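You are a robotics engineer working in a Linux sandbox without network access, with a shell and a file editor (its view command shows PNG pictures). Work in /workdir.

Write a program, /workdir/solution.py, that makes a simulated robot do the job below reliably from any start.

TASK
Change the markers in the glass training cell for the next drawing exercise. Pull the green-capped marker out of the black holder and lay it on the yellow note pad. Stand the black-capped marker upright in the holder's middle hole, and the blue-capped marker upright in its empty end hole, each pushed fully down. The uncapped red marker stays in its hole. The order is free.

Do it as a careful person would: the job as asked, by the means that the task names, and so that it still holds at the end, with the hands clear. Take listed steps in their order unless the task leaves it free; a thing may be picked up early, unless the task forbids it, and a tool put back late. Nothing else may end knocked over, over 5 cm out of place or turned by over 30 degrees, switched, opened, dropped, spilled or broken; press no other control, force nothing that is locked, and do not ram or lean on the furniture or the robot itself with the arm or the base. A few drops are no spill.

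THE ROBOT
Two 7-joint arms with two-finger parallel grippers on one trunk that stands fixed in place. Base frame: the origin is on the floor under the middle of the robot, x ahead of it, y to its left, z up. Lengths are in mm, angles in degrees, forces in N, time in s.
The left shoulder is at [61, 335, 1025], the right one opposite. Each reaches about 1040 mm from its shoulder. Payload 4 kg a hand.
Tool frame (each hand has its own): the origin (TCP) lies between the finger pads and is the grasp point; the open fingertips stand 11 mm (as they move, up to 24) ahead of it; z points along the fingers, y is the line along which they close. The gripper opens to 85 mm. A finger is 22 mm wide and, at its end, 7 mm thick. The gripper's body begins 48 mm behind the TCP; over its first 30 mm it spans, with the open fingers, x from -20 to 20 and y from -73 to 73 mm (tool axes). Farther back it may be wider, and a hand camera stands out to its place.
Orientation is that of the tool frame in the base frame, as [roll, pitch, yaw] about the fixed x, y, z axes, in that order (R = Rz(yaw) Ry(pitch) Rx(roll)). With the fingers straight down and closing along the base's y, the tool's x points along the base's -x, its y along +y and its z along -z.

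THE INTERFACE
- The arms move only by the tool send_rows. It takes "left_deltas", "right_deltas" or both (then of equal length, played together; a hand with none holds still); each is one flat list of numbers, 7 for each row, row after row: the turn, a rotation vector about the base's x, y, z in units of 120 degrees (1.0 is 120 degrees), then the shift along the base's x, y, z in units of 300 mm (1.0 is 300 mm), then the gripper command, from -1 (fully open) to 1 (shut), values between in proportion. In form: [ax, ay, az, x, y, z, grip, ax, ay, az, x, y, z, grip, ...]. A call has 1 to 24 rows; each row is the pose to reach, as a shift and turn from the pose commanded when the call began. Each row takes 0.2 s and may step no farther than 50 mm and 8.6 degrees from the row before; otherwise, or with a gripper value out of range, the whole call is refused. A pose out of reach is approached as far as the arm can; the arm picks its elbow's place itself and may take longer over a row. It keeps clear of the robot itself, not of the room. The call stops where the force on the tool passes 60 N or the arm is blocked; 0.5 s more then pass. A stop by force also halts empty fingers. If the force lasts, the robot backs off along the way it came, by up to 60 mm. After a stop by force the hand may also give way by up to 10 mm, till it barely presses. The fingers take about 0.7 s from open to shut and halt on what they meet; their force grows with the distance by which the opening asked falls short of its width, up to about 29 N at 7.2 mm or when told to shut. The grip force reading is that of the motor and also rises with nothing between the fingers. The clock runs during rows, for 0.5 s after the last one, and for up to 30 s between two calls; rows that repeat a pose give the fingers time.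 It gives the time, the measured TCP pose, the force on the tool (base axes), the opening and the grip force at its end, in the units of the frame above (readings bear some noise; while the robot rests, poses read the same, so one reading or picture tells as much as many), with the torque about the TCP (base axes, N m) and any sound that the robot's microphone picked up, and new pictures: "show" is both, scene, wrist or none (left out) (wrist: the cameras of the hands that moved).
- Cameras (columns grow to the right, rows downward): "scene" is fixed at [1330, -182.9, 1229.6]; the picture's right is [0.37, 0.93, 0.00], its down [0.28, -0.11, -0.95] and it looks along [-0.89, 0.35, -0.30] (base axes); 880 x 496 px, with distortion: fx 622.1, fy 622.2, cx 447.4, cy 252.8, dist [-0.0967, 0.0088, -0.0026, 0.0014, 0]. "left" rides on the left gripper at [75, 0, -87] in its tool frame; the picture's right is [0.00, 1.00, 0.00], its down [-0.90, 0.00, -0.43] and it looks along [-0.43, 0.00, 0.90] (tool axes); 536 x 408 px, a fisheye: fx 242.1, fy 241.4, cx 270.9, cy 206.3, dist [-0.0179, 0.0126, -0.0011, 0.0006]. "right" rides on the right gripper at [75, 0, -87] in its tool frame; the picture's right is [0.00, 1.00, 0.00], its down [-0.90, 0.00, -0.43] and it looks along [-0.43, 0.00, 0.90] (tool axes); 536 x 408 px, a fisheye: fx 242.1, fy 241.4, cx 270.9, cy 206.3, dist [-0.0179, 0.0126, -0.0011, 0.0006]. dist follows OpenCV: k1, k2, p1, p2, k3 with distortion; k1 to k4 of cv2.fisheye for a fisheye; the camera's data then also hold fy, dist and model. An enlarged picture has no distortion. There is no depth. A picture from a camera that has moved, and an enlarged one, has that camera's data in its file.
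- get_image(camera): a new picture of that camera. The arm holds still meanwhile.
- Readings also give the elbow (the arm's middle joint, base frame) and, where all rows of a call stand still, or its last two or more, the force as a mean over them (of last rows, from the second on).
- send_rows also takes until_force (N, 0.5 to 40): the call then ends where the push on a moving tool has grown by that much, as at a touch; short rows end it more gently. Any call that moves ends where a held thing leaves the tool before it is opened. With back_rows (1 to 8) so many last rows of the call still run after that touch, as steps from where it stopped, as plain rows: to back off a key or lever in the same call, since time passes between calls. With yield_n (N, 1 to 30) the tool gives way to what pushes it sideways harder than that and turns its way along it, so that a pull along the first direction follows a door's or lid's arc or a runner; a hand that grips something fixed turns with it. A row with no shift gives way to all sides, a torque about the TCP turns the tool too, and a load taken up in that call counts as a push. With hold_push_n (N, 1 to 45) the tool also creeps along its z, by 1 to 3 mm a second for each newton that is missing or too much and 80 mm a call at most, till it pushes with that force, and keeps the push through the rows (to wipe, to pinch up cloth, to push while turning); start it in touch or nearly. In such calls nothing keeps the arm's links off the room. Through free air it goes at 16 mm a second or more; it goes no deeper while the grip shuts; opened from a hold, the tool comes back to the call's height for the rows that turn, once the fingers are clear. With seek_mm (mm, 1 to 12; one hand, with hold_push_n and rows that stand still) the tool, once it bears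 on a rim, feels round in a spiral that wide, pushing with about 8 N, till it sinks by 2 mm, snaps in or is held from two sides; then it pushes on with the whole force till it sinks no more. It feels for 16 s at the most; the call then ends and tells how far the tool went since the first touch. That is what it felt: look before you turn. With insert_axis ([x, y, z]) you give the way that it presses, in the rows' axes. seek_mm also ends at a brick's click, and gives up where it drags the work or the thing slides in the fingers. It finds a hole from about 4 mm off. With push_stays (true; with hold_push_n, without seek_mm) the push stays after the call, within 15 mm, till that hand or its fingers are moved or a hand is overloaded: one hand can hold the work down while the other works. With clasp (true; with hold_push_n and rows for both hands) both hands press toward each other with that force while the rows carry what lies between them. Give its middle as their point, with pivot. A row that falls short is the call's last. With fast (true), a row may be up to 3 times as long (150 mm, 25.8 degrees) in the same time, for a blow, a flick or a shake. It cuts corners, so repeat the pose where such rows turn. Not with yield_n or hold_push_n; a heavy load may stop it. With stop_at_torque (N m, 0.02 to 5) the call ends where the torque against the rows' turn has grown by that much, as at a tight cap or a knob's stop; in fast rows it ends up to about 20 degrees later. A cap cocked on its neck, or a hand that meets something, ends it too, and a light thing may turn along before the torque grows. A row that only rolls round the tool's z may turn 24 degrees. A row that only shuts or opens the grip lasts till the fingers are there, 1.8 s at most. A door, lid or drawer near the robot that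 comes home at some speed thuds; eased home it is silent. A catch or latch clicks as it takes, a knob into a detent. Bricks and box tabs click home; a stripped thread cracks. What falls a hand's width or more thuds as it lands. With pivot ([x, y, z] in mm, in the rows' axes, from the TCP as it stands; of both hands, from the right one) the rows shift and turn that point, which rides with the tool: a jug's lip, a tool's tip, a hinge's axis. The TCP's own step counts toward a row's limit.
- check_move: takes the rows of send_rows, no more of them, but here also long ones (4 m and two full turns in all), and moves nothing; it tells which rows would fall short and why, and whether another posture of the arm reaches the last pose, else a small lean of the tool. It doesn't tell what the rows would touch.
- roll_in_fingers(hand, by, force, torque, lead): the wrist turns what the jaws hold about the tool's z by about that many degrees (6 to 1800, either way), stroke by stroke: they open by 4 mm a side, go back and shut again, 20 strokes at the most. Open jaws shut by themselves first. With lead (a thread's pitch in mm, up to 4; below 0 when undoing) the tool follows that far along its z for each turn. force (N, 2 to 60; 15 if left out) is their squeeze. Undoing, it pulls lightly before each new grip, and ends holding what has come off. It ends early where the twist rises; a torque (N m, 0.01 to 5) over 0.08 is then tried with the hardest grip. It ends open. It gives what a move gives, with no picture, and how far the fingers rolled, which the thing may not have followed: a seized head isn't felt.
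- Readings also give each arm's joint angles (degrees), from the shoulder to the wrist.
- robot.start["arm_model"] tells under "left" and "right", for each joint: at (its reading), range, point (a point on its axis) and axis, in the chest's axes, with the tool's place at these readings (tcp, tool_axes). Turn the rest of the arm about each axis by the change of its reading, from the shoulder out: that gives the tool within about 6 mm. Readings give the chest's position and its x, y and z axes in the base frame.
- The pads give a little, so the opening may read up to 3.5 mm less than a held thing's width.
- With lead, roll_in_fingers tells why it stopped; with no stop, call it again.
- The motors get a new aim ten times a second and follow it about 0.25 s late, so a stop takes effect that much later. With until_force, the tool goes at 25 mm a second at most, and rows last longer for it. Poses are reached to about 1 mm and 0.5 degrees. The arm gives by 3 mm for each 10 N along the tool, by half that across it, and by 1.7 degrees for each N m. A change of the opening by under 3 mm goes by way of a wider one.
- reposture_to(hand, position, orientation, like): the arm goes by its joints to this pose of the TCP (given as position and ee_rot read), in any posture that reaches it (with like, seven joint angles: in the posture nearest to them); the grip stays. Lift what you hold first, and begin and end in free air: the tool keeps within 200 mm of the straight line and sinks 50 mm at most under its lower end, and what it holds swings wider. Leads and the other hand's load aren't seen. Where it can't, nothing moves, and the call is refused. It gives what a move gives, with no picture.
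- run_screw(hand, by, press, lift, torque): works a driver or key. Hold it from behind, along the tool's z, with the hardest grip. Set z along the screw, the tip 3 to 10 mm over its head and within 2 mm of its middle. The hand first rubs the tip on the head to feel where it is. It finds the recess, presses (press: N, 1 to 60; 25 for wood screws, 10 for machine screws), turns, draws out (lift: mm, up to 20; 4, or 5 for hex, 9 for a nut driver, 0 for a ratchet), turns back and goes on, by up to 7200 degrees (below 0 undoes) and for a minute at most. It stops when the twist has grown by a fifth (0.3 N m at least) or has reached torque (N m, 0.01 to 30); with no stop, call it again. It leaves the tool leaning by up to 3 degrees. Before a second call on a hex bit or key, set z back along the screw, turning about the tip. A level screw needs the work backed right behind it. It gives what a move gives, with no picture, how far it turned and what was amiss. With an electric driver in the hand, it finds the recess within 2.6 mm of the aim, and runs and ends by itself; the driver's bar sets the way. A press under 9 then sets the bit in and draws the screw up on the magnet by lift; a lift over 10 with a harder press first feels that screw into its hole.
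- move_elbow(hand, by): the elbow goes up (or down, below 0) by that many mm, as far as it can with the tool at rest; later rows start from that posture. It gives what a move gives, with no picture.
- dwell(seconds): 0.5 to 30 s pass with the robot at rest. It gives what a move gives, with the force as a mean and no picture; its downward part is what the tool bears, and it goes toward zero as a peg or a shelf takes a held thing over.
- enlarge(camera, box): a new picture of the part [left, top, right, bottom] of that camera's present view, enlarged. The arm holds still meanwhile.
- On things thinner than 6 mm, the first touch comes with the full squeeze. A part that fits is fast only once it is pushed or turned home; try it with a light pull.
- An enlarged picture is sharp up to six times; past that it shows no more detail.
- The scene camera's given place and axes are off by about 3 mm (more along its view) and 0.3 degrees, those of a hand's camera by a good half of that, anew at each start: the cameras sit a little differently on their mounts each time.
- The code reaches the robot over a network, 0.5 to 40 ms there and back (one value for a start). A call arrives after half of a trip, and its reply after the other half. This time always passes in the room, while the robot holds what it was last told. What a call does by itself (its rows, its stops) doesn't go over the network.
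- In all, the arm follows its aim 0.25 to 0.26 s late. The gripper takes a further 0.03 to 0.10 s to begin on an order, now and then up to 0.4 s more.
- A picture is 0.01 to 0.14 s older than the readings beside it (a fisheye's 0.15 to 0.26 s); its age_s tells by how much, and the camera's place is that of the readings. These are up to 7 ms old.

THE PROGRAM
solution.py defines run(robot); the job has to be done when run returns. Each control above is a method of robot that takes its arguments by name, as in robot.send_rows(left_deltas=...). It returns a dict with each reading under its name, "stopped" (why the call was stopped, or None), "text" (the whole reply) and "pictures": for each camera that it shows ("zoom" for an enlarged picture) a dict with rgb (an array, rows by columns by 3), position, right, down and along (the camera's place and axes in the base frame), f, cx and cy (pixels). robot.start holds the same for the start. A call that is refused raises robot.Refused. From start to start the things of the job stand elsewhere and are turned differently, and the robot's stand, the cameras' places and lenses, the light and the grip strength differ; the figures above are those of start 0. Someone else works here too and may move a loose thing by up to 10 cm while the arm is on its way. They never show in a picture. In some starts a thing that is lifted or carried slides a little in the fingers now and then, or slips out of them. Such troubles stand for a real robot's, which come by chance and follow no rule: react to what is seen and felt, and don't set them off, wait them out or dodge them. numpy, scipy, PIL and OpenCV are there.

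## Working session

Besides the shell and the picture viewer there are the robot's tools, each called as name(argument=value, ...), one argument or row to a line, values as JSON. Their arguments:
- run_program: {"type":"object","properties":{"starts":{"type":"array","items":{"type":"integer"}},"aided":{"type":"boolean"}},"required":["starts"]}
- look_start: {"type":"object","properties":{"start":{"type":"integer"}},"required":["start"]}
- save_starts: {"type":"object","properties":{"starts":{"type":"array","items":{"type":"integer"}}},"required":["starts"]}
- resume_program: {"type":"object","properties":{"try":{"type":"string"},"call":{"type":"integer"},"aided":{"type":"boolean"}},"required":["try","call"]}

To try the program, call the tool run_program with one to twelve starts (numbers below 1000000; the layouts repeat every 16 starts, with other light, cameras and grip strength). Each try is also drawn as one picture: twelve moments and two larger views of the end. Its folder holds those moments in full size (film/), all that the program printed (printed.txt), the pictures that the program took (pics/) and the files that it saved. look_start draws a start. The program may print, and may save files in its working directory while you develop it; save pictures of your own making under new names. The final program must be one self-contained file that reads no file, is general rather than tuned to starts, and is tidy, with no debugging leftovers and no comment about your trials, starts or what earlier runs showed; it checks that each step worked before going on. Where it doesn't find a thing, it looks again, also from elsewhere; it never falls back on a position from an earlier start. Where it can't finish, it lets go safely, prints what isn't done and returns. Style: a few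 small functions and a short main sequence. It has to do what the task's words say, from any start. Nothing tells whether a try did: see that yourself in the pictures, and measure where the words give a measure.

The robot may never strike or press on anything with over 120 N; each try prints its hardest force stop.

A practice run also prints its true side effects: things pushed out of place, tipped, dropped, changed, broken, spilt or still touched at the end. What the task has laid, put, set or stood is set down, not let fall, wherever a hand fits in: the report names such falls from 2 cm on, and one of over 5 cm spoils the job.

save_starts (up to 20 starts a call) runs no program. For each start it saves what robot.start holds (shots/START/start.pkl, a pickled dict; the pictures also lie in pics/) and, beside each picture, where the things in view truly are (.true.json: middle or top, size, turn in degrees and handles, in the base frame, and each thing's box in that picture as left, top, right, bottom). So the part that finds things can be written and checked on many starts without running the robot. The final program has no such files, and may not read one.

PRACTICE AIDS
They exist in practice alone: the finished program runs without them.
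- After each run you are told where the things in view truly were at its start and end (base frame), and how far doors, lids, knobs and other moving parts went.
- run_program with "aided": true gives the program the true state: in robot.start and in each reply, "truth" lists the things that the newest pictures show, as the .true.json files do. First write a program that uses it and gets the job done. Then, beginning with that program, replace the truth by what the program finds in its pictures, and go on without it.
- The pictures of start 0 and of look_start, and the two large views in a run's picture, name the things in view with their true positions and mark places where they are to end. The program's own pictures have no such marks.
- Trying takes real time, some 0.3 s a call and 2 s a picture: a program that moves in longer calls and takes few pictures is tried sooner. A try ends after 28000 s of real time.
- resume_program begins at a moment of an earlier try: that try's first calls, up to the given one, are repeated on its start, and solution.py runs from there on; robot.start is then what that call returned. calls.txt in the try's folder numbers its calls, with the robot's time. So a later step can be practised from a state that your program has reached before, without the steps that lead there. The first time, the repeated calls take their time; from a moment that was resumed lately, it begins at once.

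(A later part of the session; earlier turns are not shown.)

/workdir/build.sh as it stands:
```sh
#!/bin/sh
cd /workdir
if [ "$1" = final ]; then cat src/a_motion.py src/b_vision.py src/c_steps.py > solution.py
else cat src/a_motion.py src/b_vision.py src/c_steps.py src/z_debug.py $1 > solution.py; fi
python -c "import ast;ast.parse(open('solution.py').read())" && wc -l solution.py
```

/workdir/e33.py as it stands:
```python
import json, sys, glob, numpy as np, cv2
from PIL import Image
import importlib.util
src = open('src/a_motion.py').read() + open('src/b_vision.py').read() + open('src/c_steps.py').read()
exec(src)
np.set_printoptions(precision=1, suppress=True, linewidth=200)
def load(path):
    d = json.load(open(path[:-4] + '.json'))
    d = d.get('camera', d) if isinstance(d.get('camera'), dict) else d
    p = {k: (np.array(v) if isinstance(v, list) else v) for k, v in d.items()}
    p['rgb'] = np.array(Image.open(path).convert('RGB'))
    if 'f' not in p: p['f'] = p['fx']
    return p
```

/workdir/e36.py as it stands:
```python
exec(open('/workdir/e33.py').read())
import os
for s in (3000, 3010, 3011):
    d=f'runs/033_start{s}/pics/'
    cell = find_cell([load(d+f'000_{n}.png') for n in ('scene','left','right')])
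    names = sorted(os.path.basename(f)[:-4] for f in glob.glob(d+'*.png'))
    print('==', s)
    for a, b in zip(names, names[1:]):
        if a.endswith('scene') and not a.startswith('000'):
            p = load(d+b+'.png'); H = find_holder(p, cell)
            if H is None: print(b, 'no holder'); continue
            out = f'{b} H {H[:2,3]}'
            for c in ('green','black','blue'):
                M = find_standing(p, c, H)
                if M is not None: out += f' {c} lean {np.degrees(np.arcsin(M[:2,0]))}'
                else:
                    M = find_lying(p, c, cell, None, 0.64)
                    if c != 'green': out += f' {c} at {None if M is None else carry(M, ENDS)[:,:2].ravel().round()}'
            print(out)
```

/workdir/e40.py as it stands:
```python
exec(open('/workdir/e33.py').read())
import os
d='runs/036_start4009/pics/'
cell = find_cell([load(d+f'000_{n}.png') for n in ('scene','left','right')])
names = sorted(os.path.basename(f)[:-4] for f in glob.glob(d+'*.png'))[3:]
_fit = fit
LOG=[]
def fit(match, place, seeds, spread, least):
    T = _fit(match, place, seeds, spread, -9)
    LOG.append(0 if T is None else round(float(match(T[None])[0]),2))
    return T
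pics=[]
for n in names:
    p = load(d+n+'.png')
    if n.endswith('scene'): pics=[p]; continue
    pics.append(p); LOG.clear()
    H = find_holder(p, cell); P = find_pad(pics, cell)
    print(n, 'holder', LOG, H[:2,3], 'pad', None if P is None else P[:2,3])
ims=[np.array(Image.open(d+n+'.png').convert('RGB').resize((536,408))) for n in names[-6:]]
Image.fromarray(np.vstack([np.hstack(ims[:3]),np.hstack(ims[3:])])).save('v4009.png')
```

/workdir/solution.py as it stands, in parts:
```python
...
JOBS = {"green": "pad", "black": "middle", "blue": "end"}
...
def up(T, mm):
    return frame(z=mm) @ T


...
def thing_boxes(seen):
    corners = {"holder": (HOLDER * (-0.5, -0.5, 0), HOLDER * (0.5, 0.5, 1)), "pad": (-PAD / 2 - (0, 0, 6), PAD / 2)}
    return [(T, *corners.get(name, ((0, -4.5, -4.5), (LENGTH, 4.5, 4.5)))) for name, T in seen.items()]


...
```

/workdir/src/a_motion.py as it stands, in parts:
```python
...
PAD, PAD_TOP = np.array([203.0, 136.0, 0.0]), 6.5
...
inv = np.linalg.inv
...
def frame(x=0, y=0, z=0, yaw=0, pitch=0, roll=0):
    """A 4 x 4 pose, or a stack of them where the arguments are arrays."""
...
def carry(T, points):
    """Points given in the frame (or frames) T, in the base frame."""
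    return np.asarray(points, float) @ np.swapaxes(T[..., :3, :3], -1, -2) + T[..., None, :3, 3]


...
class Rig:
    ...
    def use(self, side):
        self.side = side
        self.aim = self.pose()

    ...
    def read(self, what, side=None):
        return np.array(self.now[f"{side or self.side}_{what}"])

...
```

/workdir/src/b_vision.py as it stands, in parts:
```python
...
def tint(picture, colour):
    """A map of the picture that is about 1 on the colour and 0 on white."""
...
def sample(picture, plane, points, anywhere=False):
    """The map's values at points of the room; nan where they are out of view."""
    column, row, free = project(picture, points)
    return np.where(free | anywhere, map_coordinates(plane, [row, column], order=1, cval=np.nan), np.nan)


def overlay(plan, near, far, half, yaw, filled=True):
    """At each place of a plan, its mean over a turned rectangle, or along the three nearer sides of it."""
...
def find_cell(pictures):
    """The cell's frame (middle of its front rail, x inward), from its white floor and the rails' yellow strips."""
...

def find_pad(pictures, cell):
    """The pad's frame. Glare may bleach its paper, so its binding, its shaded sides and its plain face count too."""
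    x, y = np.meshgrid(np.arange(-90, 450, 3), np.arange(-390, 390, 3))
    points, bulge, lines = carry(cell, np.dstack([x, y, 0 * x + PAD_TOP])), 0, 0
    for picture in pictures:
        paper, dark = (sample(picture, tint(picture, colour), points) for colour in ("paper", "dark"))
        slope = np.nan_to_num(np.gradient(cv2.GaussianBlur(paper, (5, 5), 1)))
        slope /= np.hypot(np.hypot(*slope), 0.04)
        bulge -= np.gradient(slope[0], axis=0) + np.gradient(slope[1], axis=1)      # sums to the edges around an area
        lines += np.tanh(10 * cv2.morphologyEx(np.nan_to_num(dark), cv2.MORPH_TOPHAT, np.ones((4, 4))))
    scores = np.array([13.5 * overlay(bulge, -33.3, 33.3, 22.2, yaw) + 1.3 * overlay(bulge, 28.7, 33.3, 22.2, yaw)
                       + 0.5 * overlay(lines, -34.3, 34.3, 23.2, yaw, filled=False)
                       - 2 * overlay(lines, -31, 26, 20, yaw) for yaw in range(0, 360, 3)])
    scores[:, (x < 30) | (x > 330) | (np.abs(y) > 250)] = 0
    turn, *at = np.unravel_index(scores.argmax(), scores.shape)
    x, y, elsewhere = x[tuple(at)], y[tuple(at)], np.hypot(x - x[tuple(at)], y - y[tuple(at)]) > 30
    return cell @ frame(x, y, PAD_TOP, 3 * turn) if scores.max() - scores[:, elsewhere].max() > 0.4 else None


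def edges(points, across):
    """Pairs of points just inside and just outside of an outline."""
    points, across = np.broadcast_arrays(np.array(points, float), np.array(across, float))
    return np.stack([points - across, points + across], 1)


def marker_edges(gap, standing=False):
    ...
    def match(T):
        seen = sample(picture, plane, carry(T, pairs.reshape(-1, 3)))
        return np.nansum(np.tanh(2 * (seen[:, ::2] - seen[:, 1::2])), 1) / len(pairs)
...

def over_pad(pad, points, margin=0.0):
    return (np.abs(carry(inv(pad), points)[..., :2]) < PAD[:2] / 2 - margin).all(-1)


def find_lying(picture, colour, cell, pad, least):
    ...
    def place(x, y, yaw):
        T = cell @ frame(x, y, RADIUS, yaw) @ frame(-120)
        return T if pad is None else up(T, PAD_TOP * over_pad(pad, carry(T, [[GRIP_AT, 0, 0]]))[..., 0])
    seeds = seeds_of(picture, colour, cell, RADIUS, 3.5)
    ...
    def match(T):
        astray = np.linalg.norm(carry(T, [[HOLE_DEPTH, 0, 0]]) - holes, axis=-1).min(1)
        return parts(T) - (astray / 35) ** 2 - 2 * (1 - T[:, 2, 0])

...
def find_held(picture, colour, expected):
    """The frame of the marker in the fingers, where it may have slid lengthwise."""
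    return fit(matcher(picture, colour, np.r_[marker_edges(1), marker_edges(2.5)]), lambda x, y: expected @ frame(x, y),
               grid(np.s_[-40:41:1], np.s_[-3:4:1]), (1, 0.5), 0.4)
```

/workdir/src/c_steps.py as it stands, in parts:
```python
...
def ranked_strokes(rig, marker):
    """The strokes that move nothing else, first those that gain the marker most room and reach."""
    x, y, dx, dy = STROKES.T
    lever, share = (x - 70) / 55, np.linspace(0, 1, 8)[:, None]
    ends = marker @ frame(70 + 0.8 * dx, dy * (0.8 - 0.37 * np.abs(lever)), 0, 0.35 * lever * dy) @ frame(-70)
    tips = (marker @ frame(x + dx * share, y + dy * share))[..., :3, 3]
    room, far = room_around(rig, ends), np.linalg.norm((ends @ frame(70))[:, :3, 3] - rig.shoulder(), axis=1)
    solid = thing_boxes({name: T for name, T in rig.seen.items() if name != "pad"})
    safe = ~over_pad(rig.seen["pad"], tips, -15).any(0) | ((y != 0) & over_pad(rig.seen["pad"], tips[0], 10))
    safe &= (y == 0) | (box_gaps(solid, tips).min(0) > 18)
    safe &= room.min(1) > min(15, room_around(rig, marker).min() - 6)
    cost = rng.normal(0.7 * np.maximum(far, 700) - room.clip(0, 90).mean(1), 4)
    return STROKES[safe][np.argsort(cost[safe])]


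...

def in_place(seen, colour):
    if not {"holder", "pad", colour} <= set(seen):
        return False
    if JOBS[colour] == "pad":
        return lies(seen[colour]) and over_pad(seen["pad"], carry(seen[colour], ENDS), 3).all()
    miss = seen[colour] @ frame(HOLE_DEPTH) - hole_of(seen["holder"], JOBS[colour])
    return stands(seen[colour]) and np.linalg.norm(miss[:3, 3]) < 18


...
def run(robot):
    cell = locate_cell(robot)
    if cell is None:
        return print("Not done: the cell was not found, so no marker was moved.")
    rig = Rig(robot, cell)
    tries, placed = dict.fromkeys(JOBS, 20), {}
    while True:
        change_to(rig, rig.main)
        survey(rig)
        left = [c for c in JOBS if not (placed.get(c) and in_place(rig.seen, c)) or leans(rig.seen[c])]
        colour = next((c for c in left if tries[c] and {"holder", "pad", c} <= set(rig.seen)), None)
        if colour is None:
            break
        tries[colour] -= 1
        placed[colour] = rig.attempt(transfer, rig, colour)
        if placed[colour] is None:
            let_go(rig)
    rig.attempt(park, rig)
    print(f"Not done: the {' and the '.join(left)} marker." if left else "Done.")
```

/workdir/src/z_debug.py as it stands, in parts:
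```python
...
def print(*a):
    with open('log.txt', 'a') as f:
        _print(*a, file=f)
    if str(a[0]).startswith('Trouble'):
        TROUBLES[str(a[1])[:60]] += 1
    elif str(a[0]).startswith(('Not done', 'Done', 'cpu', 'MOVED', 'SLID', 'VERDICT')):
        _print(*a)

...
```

View /workdir/v4009.png

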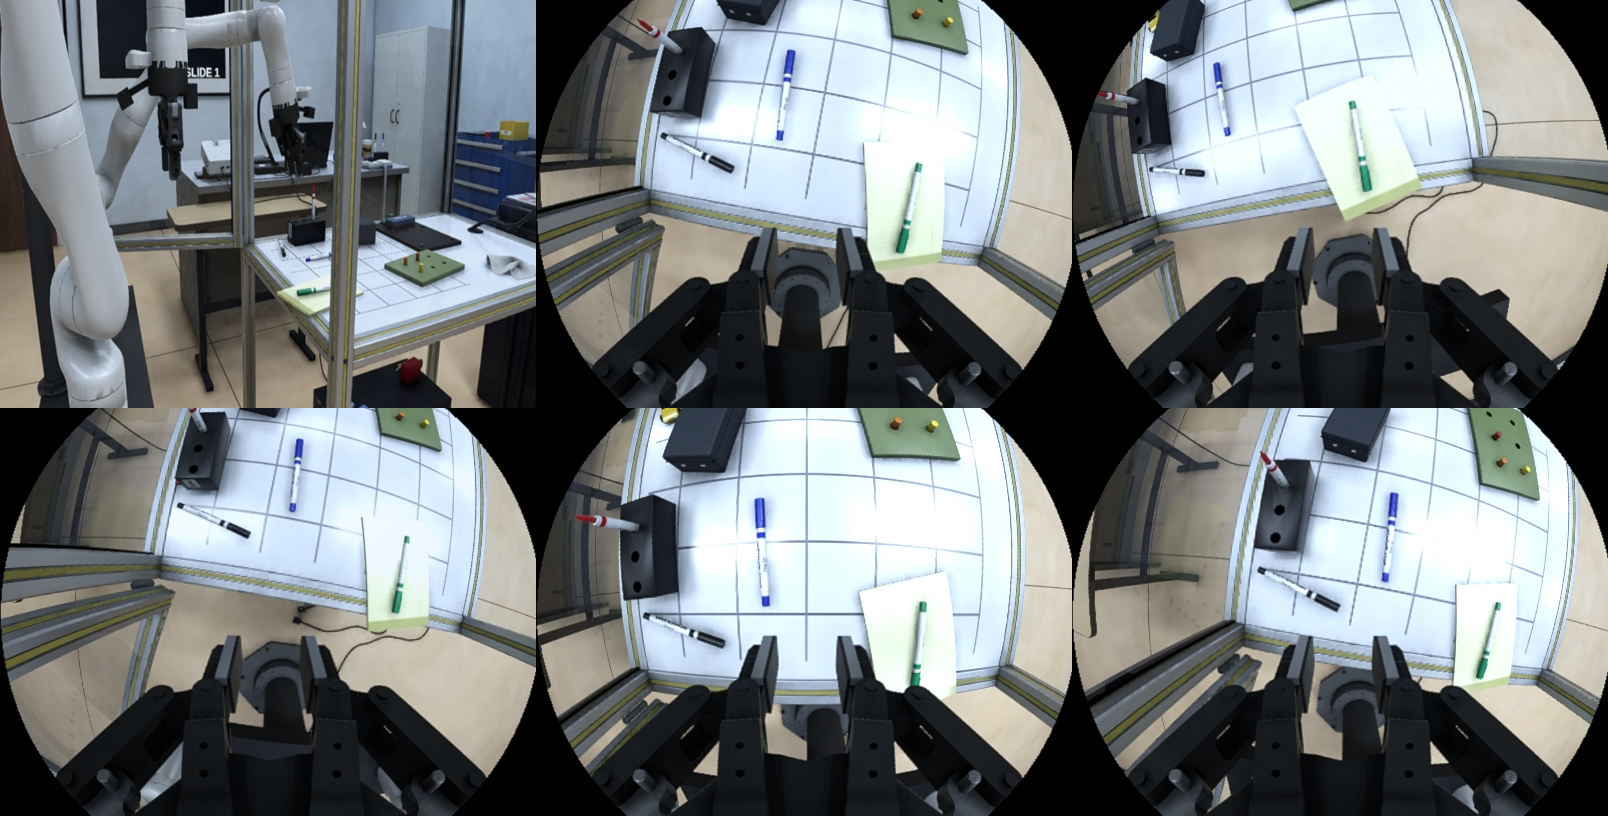

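```bash
cd /workdir && cat > e41.py <<'E'
import os
os.environ['OMP_NUM_THREADS']='1'; os.environ['OPENBLAS_NUM_THREADS']='1'
exec(open('/workdir/e33.py').read())
import pickle
from multiprocessing import Pool
def maps(picture, cell):
    x, y = np.meshgrid(np.arange(-90, 450, 3), np.arange(-390, 390, 3))
    points = carry(cell, np.dstack([x, y, 0 * x + PAD_TOP]))
    return [sample(picture, tint(picture, colour), points).astype(np.float16) for colour in ("paper", "dark")]
def one(r):
    d=r+'/pics/'
    cell = find_cell([load(d+f'000_{n}.png') for n in ('scene','left','right')])
    if cell is None: return []
    names = sorted((os.path.basename(f)[:-4] for f in glob.glob(d+'*.png')), key=lambda n:int(n.split('_')[0]))[3:]
    out=[]
    for n in names:
        p=load(d+n+'.png')
        if n.endswith('scene'): out.append([n]); continue
        rel = inv(cell) @ np.r_[p['position'],1]
        if out and rel[2]>280 and p['along'][2]<-0.97 and len(out[-1])<6 and int(n.split('_')[0])-int(out[-1][-1].split('_')[0])<10 and abs(p['down'][2]-0.184)<0.02: out[-1].append(n)
    return [(r,cell,s) for s in out if len(s)>1]
if __name__=='__main__':
    rs=[r for r in sorted(glob.glob('runs/*')) if not os.path.exists(r+'/log.txt') and os.path.exists(r+'/pics/000_scene.png') and int(r[5:8]) in (18,19,26,33,36)]
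    with Pool(2) as P: S=sum(P.map(one,rs),[])
    pickle.dump(S,open('surveys.pkl','wb')); print(len(rs),len(S),np.bincount([len(s[2])-1 for s in S]))
E
python e41.py && cat > e42.py <<'E'
exec(open('/workdir/e33.py').read())
import pickle
S=[s for s in pickle.load(open('surveys.pkl','rb')) if '4009' in s[0]]
import matplotlib; matplotlib.use('Agg')
E
cat > e42.py <<'E'
exec(open('/workdir/e33.py').read())
import pickle
S=[s for s in pickle.load(open('surveys.pkl','rb')) if '4009' in s[0]]
s=open('src/b_vision.py').read(); s=s[s.index('def find_pad('):s.index('def edges(')]
s=s[:s.index('    return cell @')]+"    return x,y,3*turn,scores,elsewhere,bulge,lines\n"
exec(s)
rows=[]
for r,cell,names in S:
    pics=[load(r+'/pics/'+n+'.png') for n in names]
    for k in range(2,len(pics)+1):
        x,y,t,sc,el,b,l=find_pad(pics[:k],cell)
        m=sc.max(0); o=np.where(el,m,-9); j=np.unravel_index(o.argmax(),o.shape)
        print(names[k-1],carry(cell,[[x,y,0]])[0,:2],t,f'{m.max():.2f} other {o.max():.2f} at', carry(cell,[[-90+3*j[1],-390+3*j[0],0]])[0,:2], 3*sc[:,j[0],j[1]].argmax())
    rows+= [np.clip(128+b*120,0,255), np.clip(l*50,0,255), np.clip(m*255/m.max(),0,255)]
Image.fromarray(np.uint8(np.hstack(rows))).resize((180*6*3//2,260*3//2)).save('v4009.png')
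E
python e42.py
```

```text
60 362 [  0 269  86   4   1   2]
019_left [622.3 -93.5] 195 1.07 other 1.00 at [ 772.4 -205.5] 270
025_left [631.4 -90.8] 195 2.04 other 1.46 at [ 772.4 -205.5] 270
070_left [ 772.4 -205.5] 270 0.98 other 0.81 at [ 730.4 -204.4] 270
076_left [ 703.5 -203.7] 270 1.61 other 1.45 at [631.4 -90.8] 195
082_left [ 703.5 -203.7] 270 2.32 other 2.31 at [631.4 -90.8] 195
088_left [ 703.5 -203.7] 270 2.91 other 2.73 at [631.4 -90.8] 195
094_left [ 703.5 -203.7] 270 3.40 other 3.19 at [ 796.4 -206.1] 270
```

View /workdir/v4009.png

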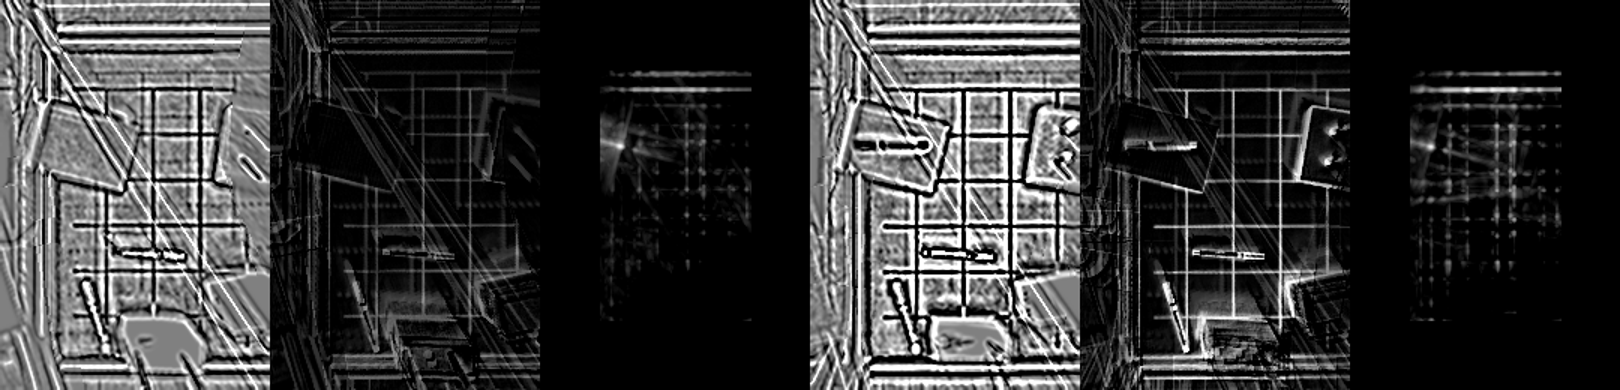

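```bash
cd /workdir && cat > e43.py <<'E'
import os
os.environ['OMP_NUM_THREADS']='1'; os.environ['OPENBLAS_NUM_THREADS']='1'
exec(open('/workdir/e33.py').read())
cv2.setNumThreads(1)
import pickle
from multiprocessing import Pool
PADS={0:(695,-80,108),1:(637,-30,137),2:(709,-132,129),3:(667,35,75),4:(624,-21,19),5:(648,-39,56),6:(655,-132,-121),7:(598,-81,118),8:(783,-95,-171),9:(632,-90,103),10:(427,-479,73),11:(764,19,90),12:(627,8,142),13:(755,18,-161),14:(683,-69,43),15:(601,-66,-111)}
X, Y = np.meshgrid(np.arange(-90, 450, 3), np.arange(-390, 390, 3))
YAW=np.arange(0,360,3)
def parts(picture, cell):
    points = carry(cell, np.dstack([X, Y, 0 * X + PAD_TOP]))
    paper, dark = (sample(picture, tint(picture, colour), points) for colour in ("paper", "dark"))
    slope = np.nan_to_num(np.gradient(cv2.GaussianBlur(paper, (5, 5), 1)))
    slope /= np.hypot(np.hypot(*slope), 0.04)
    return -(np.gradient(slope[0], axis=0) + np.gradient(slope[1], axis=1)), np.tanh(10 * cv2.morphologyEx(np.nan_to_num(dark), cv2.MORPH_TOPHAT, np.ones((4, 4))))
def one(s):
    r,cell,names=s
    truth=carry(inv(cell),[[*PADS[int(r.split('start')[1])%16][:2],850]])[0]
    out=[]; bulge=lines=0
    for k,n in enumerate(names):
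        b,l=parts(load(r+'/pics/'+n+'.png'),cell); bulge=bulge+b; lines=lines+l
        if not k: continue
        sc=np.array([13.5 * overlay(bulge, -33.3, 33.3, 22.2, yaw) + 1.3 * overlay(bulge, 28.7, 33.3, 22.2, yaw) + 0.5 * overlay(lines, -34.3, 34.3, 23.2, yaw, filled=False) - 2 * overlay(lines, -31, 26, 20, yaw) for yaw in YAW])
        sc[:, (X < 30) | (X > 330) | (np.abs(Y) > 250)] = 0
        d=np.hypot(X-truth[0],Y-truth[1])
        row=[sc[:,d<15].max(), sc[:,d>35].max()]
        half=np.abs([np.sin(np.radians(YAW)),np.cos(np.radians(YAW))]).T@PAD[:2]/2
        sc[np.abs(Y)+half[:,None,None]>315]=0
        o=np.where(d>35,sc,0); j=np.unravel_index(o.argmax(),o.shape)
        out.append((r[5:],names[0],k,*row,sc[:,d<15].max(),o.max(),X[j[1:]],Y[j[1:]],YAW[j[0]]))
    return out
if __name__=='__main__':
    with Pool(2) as P: R=sum(P.map(one,pickle.load(open('surveys.pkl','rb'))),[])
    pickle.dump(R,open('e43.pkl','wb'))
E
time python e43.py; python - <<'E'
import pickle,numpy as np
np.set_printoptions(precision=2,suppress=True,linewidth=200)
R=pickle.load(open('/workdir/e43.pkl','rb'))
A=np.array([r[2:] for r in R],float)
for k in (1,2):
    a=A[A[:,0]==k]
    for name,m in (('before',a[:,1]-a[:,2]),('walls',a[:,3]-a[:,4])):
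        print(k,len(a),name,'pct',np.percentile(m,[0,1,5,10,25,50]),'<0.4:',(m<0.4).sum())
for r in sorted(R,key=lambda r:r[5]-r[6])[:14]: print(r[:3],np.array(r[3:]))
for r in R:
    if '4009' in r[0]: print(r[:3],np.array(r[3:]))
E
```

```text
1 362 before pct [-0.36 -0.32 -0.06  0.03  0.49  0.82] <0.4: 77
1 362 walls pct [-0.26 -0.08  0.12  0.28  0.55  0.87] <0.4: 60
2 93 before pct [-0.17  0.12  0.35  0.48  0.73  0.85] <0.4: 6
2 93 walls pct [-0.17  0.34  0.54  0.61  0.91  1.11] <0.4: 2
('036_start4009', '068_scene', 5) [   3.13    3.4     3.13    3.4   144.   -210.    270.  ]
('036_start4009', '068_scene', 1) [   0.72    0.98    0.72    0.98  213.   -210.    270.  ]
('036_start4009', '068_scene', 4) [   2.73    2.91    2.73    2.91  144.   -210.    270.  ]
('036_start4009', '068_scene', 2) [   1.45    1.61    1.45    1.61  144.   -210.    270.  ]
('018_start207', '193_scene', 1) [  0.84   0.95   0.84   0.95  93.   102.   180.  ]
('019_start1007', '354_scene', 1) [  0.85   1.01   0.85   0.94  93.   105.   180.  ]
('018_start201', '111_scene', 1) [  0.87   0.95   0.87   0.95  66.   -30.   270.  ]
('019_start1007', '149_scene', 1) [  0.71   1.04   0.71   0.79  93.   105.   180.  ]
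('018_start201', '063_scene', 1) [  0.89   0.93   0.89   0.93  66.   -30.   270.  ]
('026_start2008', '310_scene', 1) [  0.92   0.96   0.92   0.96  96.   123.   180.  ]
('018_start201', '187_scene', 1) [  0.9    0.91   0.9    0.91  66.   -30.   270.  ]
('036_start4009', '068_scene', 3) [   2.31    2.32    2.31    2.32  144.   -210.    270.  ]
('018_start201', '147_scene', 1) [  0.88   0.88   0.88   0.88  66.   -30.   270.  ]
('018_start207', '111_scene', 1) [  0.82   0.92   0.82   0.78  96.   102.   180.  ]
('036_start4009', '017_scene', 1) [   1.07    1.      1.07    1.    213.   -210.    270.  ]
('036_start4009', '017_scene', 2) [   2.04    1.46    2.04    1.46  213.   -210.    270.  ]
('036_start4009', '068_scene', 1) [   0.72    0.98    0.72    0.98  213.   -210.    270.  ]
('036_start4009', '068_scene', 2) [   1.45    1.61    1.45    1.61  144.   -210.    270.  ]
('036_start4009', '068_scene', 3) [   2.31    2.32    2.31    2.32  144.   -210.    270.  ]
('036_start4009', '068_scene', 4) [   2.73    2.91    2.73    2.91  144.   -210.    270.  ]
('036_start4009', '068_scene', 5) [   3.13    3.4     3.13    3.4   144.   -210.    270.  ]
real	6m46.636s
user	12m52.385s
sys	0m16.643s
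```

```bash
cd /workdir && cat > e44.py <<'E'
exec(open('/workdir/e43.py').read().split('def one(')[0])
half=np.abs([np.sin(np.radians(YAW)),np.cos(np.radians(YAW))]).T@PAD[:2]/2
BAD=(X < 30) | (X > 330) | (np.abs(Y)+half[:,None,None]>298)
INS=(X>20)&(X<330)&(np.abs(Y)<280)
def ov(plan,*a,sym=True,**k):
    plan=np.float32(plan)
    m=np.array([overlay(plan,*a[:3],yaw,**k) for yaw in (YAW[:60] if sym else YAW)])
    return np.r_[m,m] if sym else m
SET=[(0,0),(0.3,0),(0.6,0),(1,0),(1.5,0),(0,0.6),(0,1),(0,1.5)]
def one(s):
    r,cell,names=s
    truth=carry(inv(cell),[[*PADS[int(r.split('start')[1])%16][:2],850]])[0]
    out=[]; bulge=lines=area=area2=0
    d=np.hypot(X-truth[0],Y-truth[1])
    for k,n in enumerate(names):
        p=load(r+'/pics/'+n+'.png')
        b,l=parts(p,cell); bulge=bulge+b; lines=lines+l
        paper=sample(p,tint(p,'paper'),carry(cell, np.dstack([X, Y, 0 * X + PAD_TOP])))
        area=area+np.nan_to_num(np.tanh(3*paper).clip(0))*(X>0)
        area2=area2+np.nan_to_num(np.tanh(3*(paper-np.nanmedian(paper[INS]))))*(X>0)
        if not k: continue
        base=13.5*ov(bulge,-33.3,33.3,22.2)+1.3*ov(bulge,28.7,33.3,22.2,sym=False)+0.5*ov(lines,-34.3,34.3,23.2,sym=False,filled=False)-2*ov(lines,-31,26,20,sym=False)
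        A,A2=ov(area,-33.3,33.3,22.2),ov(area2,-33.3,33.3,22.2)
        row=[]
        for w,w2 in SET:
            m=np.where(BAD,0,base+w*A+w2*A2).max(0)
            j=np.unravel_index(m.argmax(),m.shape); e=np.hypot(X-X[j],Y-Y[j])>30
            row.append((d[j], m.max()-m[e].max(), X[j], Y[j]))
        out.append((r[5:],names[0],k,np.array(row)))
    return out
if __name__=='__main__':
    with Pool(2) as P: R=sum(P.map(one,pickle.load(open('surveys.pkl','rb'))),[])
    pickle.dump(R,open('e44.pkl','wb'))
E
time python e44.py; cat > e45.py <<'E'
import pickle,numpy as np
np.set_printoptions(precision=2,suppress=True,linewidth=200)
R=pickle.load(open('/workdir/e44.pkl','rb'))
K=np.array([r[2] for r in R]); A=np.array([r[3] for r in R])
for i in range(A.shape[1]):
    d,m=A[:,i,0],A[:,i,1]; good=d<15
    print(i,'wrong',(~good).sum(),'max wrong margin',m[~good].max().round(2) if (~good).any() else None,'k1 pct',np.percentile((m*good)[K==1],[0,1,5,10,25,50]),'<0.4',((m*good)[K==1]<0.4).sum(),'k2+ min',np.sort((m*good)[K>1])[:4],'err',np.percentile(d[good],[50,95,100]))
for r in R:
    if '4009' in r[0]: print(r[:3],r[3][:,1]*(r[3][:,0]<15))
E
python e45.py
```

```text
0 wrong 7 max wrong margin 0.1 k1 pct [0.   0.   0.13 0.29 0.55 0.87] <0.4 62 k2+ min [0.38 0.48 0.48 0.51] err [ 2.62  6.23 10.32]
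1 wrong 2 max wrong margin 0.22 k1 pct [0.   0.07 0.35 0.41 0.65 0.97] <0.4 35 k2+ min [0.61 0.63 0.67 0.68] err [ 2.62  6.23 10.32]
2 wrong 1 max wrong margin 0.26 k1 pct [0.   0.14 0.41 0.46 0.73 1.05] <0.4 17 k2+ min [0.71 0.81 0.84 0.85] err [ 2.62  6.23 10.32]
3 wrong 1 max wrong margin 0.3 k1 pct [0.   0.23 0.4  0.49 0.8  1.14] <0.4 19 k2+ min [0.76 0.83 0.89 0.91] err [ 2.62  6.23 10.32]
4 wrong 1 max wrong margin 0.36 k1 pct [0.   0.26 0.41 0.5  0.86 1.25] <0.4 17 k2+ min [0.77 0.81 0.93 0.94] err [ 2.62  6.01 10.32]
5 wrong 0 max wrong margin None k1 pct [0.11 0.22 0.43 0.47 0.74 1.03] <0.4 13 k2+ min [0.75 0.88 0.95 0.98] err [ 2.62  6.23 10.32]
6 wrong 0 max wrong margin None k1 pct [0.13 0.27 0.42 0.5  0.8  1.11] <0.4 15 k2+ min [0.71 0.89 0.96 0.98] err [ 2.62  6.23 10.32]
7 wrong 0 max wrong margin None k1 pct [0.01 0.22 0.4  0.57 0.79 1.2 ] <0.4 17 k2+ min [0.65 0.9  0.91 0.98] err [ 2.62  5.88 10.32]
('036_start4009', '017_scene', 1) [0.37 0.4  0.42 0.46 0.51 0.5  0.42 0.33]
('036_start4009', '017_scene', 2) [0.8  0.83 0.85 0.89 0.93 0.98 0.96 0.9 ]
('036_start4009', '068_scene', 1) [0.1  0.   0.   0.   0.   0.22 0.13 0.01]
('036_start4009', '068_scene', 2) [0.48 0.61 0.71 0.76 0.77 0.75 0.71 0.65]
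('036_start4009', '068_scene', 3) [0.79 0.91 1.02 1.18 1.17 1.14 1.07 0.98]
('036_start4009', '068_scene', 4) [0.75 1.01 1.13 1.22 1.2  1.17 1.1  1.02]
('036_start4009', '068_scene', 5) [0.71 1.03 1.31 1.29 1.26 1.22 1.18 1.08]
real	8m16.378s
user	15m21.429s
sys	0m33.729s
```

```bash
cd /workdir && python - <<'E'
p='/workdir/src/b_vision.py'
s=open(p).read()
old=s[s.index('def find_pad('):s.index('def edges(')]
new='''def find_pad(pictures, cell):
    """The pad's frame. Glare may bleach its paper, so its binding, its shaded sides and its plain face count too."""
    def score(yaw):
        side = carry(frame(yaw=yaw), PAD / 2 * [[1, 1, 0], [1, -1, 0]])[:, 1]
        return (overlay(13.5 * bulge + 0.6 * face, -33.3, 33.3, 22.2, yaw) + 1.3 * overlay(bulge, 28.7, 33.3, 22.2, yaw)
                + 0.5 * overlay(lines, -34.3, 34.3, 23.2, yaw, filled=False) - 2 * overlay(lines, -31, 26, 20, yaw)
                ) * (floor & (np.abs(y) + np.abs(side).max() < 298))        # it lies between the side rails
    x, y = np.meshgrid(np.arange(-90, 450, 3), np.arange(-390, 390, 3))
    points, floor = carry(cell, np.dstack([x, y, 0 * x + PAD_TOP])), (x >= 30) & (x <= 330) & (np.abs(y) < 280)
    face = bulge = lines = 0
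    for picture in pictures:
        paper, dark = (sample(picture, tint(picture, colour), points) for colour in ("paper", "dark"))
        face += np.nan_to_num(np.tanh(3 * (paper - np.nanmedian(paper[floor])))) * (x > 0)
        slope = np.nan_to_num(np.gradient(cv2.GaussianBlur(paper, (5, 5), 1)))
        slope /= np.hypot(np.hypot(*slope), 0.04)
        bulge -= np.gradient(slope[0], axis=0) + np.gradient(slope[1], axis=1)      # sums to the edges around an area
        lines += np.tanh(10 * cv2.morphologyEx(np.nan_to_num(dark), cv2.MORPH_TOPHAT, np.ones((4, 4))))
    scores = np.array([score(yaw) for yaw in range(0, 360, 3)])
    turn, *at = np.unravel_index(scores.argmax(), scores.shape)
    best = x[tuple(at)], y[tuple(at)]
    lead = scores.max() - scores[:, np.hypot(x - best[0], y - best[1]) > 30].max()
    return cell @ frame(*best, PAD_TOP, 3 * turn) if lead > 0.4 else None


'''
open(p,'w').write(s.replace(old,new))
E
python e40.py 2>&1 | cut -c1-100; awk 'length>120' src/b_vision.py
python - <<'E'
import glob,re,numpy as np,collections
np.set_printoptions(precision=2,suppress=True,linewidth=200)
D=collections.defaultdict(list)
for f in sorted(glob.glob('/workdir/runs/0[123]*/log.txt')):
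    if int(f.split('/')[-2][:3])<13: continue
    tag=''
    for l in open(f):
        if 'SHOT' in l: tag=l.split()[3].split('/')[-2] if '/' in l.split()[3] else l.split()[3]
        m=re.match(r'\s+(lying|standing|held|hole|by_holder)( green| black| blue)? score ([\d.-]+) (\S+)',l)
        if m: D[(m[1],(m[2] or '').strip(),'survey' if tag=='survey' else 'close')].append((float(m[3]),m[4]!='None',f.split('/')[-2]))
for k,v in sorted(D.items()):
    s=np.array([x[0] for x in v if x[1]]); n=[x for x in v if not x[1]]
    print(k,len(s),np.percentile(s,[0,1,5,50]),'misses',len(n), sorted({(x[2][4:],x[0]) for x in n})[:6] if k[2]=='close' else '')
E
```

```text
019_left holder [0.9, 0.44] [790.6 278.5] pad [622.3 -93.5]
025_left holder [0.89, 0.43] [789.7 279.4] pad [631.4 -90.8]
033_left holder [0.94, 0.38] [788.2 279.7] pad [631.4 -90.8]
070_left holder [0.91, 0.46] [789.6 278.3] pad None
076_left holder [0.88, 0.44] [789.6 278.7] pad [631.4 -90.8]
082_left holder [0.54, 0.09] [843.7 -46.2] pad [631.4 -90.8]
088_left holder [0.9, 0.48] [790.5 279.9] pad [631.4 -90.8]
094_left holder [0.93, 0.48] [790.9 278.8] pad [631.4 -90.8]
('by_holder', 'black', 'survey') 8 [0.62 0.62 0.63 0.73] misses 0 
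('by_holder', 'blue', 'survey') 2 [0.78 0.78 0.78 0.8 ] misses 3 
('by_holder', 'green', 'survey') 3 [0.75 0.75 0.75 0.78] misses 0 
('held', 'black', 'close') 60 [0.46 0.51 0.57 0.7 ] misses 0 []
('held', 'blue', 'close') 64 [0.6  0.64 0.69 0.77] misses 0 []
('hole', '', 'close') 124 [0.74 0.75 0.79 0.89] misses 0 []
('lying', 'black', 'close') 279 [0.58 0.75 0.8  0.96] misses 9 [('start129', 0.51), ('start129', 0.55), ('start129', 0.56), ('start129', 0.57)]
('lying', 'black', 'survey') 784 [0.64 0.69 0.76 0.9 ] misses 40 
('lying', 'blue', 'close') 187 [0.54 0.74 0.88 0.93] misses 0 []
('lying', 'blue', 'survey') 977 [0.64 0.65 0.77 0.84] misses 87 
('lying', 'green', 'close') 81 [0.71 0.74 0.76 0.93] misses 0 []
('lying', 'green', 'survey') 990 [0.64 0.64 0.67 0.79] misses 72 
('standing', 'black', 'close') 5 [0.82 0.82 0.82 0.85] misses 0 []
('standing', 'black', 'survey') 284 [0.61 0.62 0.65 0.78] misses 0 
('standing', 'blue', 'close') 6 [0.77 0.77 0.78 0.83] misses 0 []
('standing', 'blue', 'survey') 92 [0.53 0.53 0.67 0.78] misses 0 
('standing', 'green', 'close') 80 [0.78 0.79 0.79 0.85] misses 0 []
('standing', 'green', 'survey') 80 [0.57 0.62 0.66 0.74] misses 0 
```

```bash
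cd /workdir && python - <<'E'
def edit(p, pairs):
    s=open(p).read()
    for a,b in pairs:
        assert s.count(a)==1,(a,s.count(a))
        s=s.replace(a,b)
    open(p,'w').write(s)
edit('/workdir/src/b_vision.py', [
('''def over_pad(pad, points, margin=0.0):
''','''def over_pad(pad, points, margin=0.0):
    if pad is None:
        return np.zeros(points.shape[:-1], bool)
'''),
('return T if pad is None else up(T, PAD_TOP','return up(T, PAD_TOP'),
('(1, 0.5), 0.4)','(1, 0.5), 0.35)'),
])
edit('/workdir/src/c_steps.py', [
('''    solid = thing_boxes({name: T for name, T in rig.seen.items() if name != "pad"})
    safe = ~over_pad(rig.seen["pad"], tips, -15).any(0) | ((y != 0) & over_pad(rig.seen["pad"], tips[0], 10))
''','''    pad, solid = rig.seen.get("pad"), thing_boxes({name: T for name, T in rig.seen.items() if name != "pad"})
    safe = ~over_pad(pad, tips, -15).any(0) | ((y != 0) & over_pad(pad, tips[0], 10))
'''),
('''def in_place(seen, colour):
    if not {"holder", "pad", colour} <= set(seen):
''','''def found_for(seen, colour):
    """Whether the marker, the holder and the marker's goal have all been found."""
    return {colour, "holder"} <= set(seen) and (JOBS[colour] != "pad" or "pad" in seen)


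def in_place(seen, colour):
    if not found_for(seen, colour):
'''),
('''tries[c] and {"holder", "pad", c} <= set(rig.seen))''','''tries[c] and found_for(rig.seen, c))'''),
])
E
./build.sh final && awk 'length>120' solution.py | wc -l && grep -n 'seen\["pad"\]' solution.py && python e40.py | tail -2 && python e36.py | sed -n 2,4p && cp solution.py old/final_037.py && cp -r src old/src_037
```

```text
840 solution.py
0
523:        return seen["pad"] @ frame(0, 0, RADIUS, [-30, -15, 0, 15, 30, 150, 165, 180, 195, 210]) @ frame(-LENGTH / 2)
606:        return lies(seen[colour]) and over_pad(seen["pad"], carry(seen[colour], ENDS), 3).all()
088_left holder [0.9, 0.48] [790.5 279.9] pad [631.4 -90.8]
094_left holder [0.93, 0.48] [790.9 278.8] pad [631.4 -90.8]
020_left H [788.5 280.3] green lean [-0.2  3.2] black at [694. 320. 650. 187.] blue at [701. 121. 841. 127.]
057_left H [788.1 280.2] black at [693. 320. 650. 187.] blue at [701. 121. 841. 127.]
099_left H [787.6 279.9] black lean [3.3 4.8] blue at [701. 121. 841. 127.]
```

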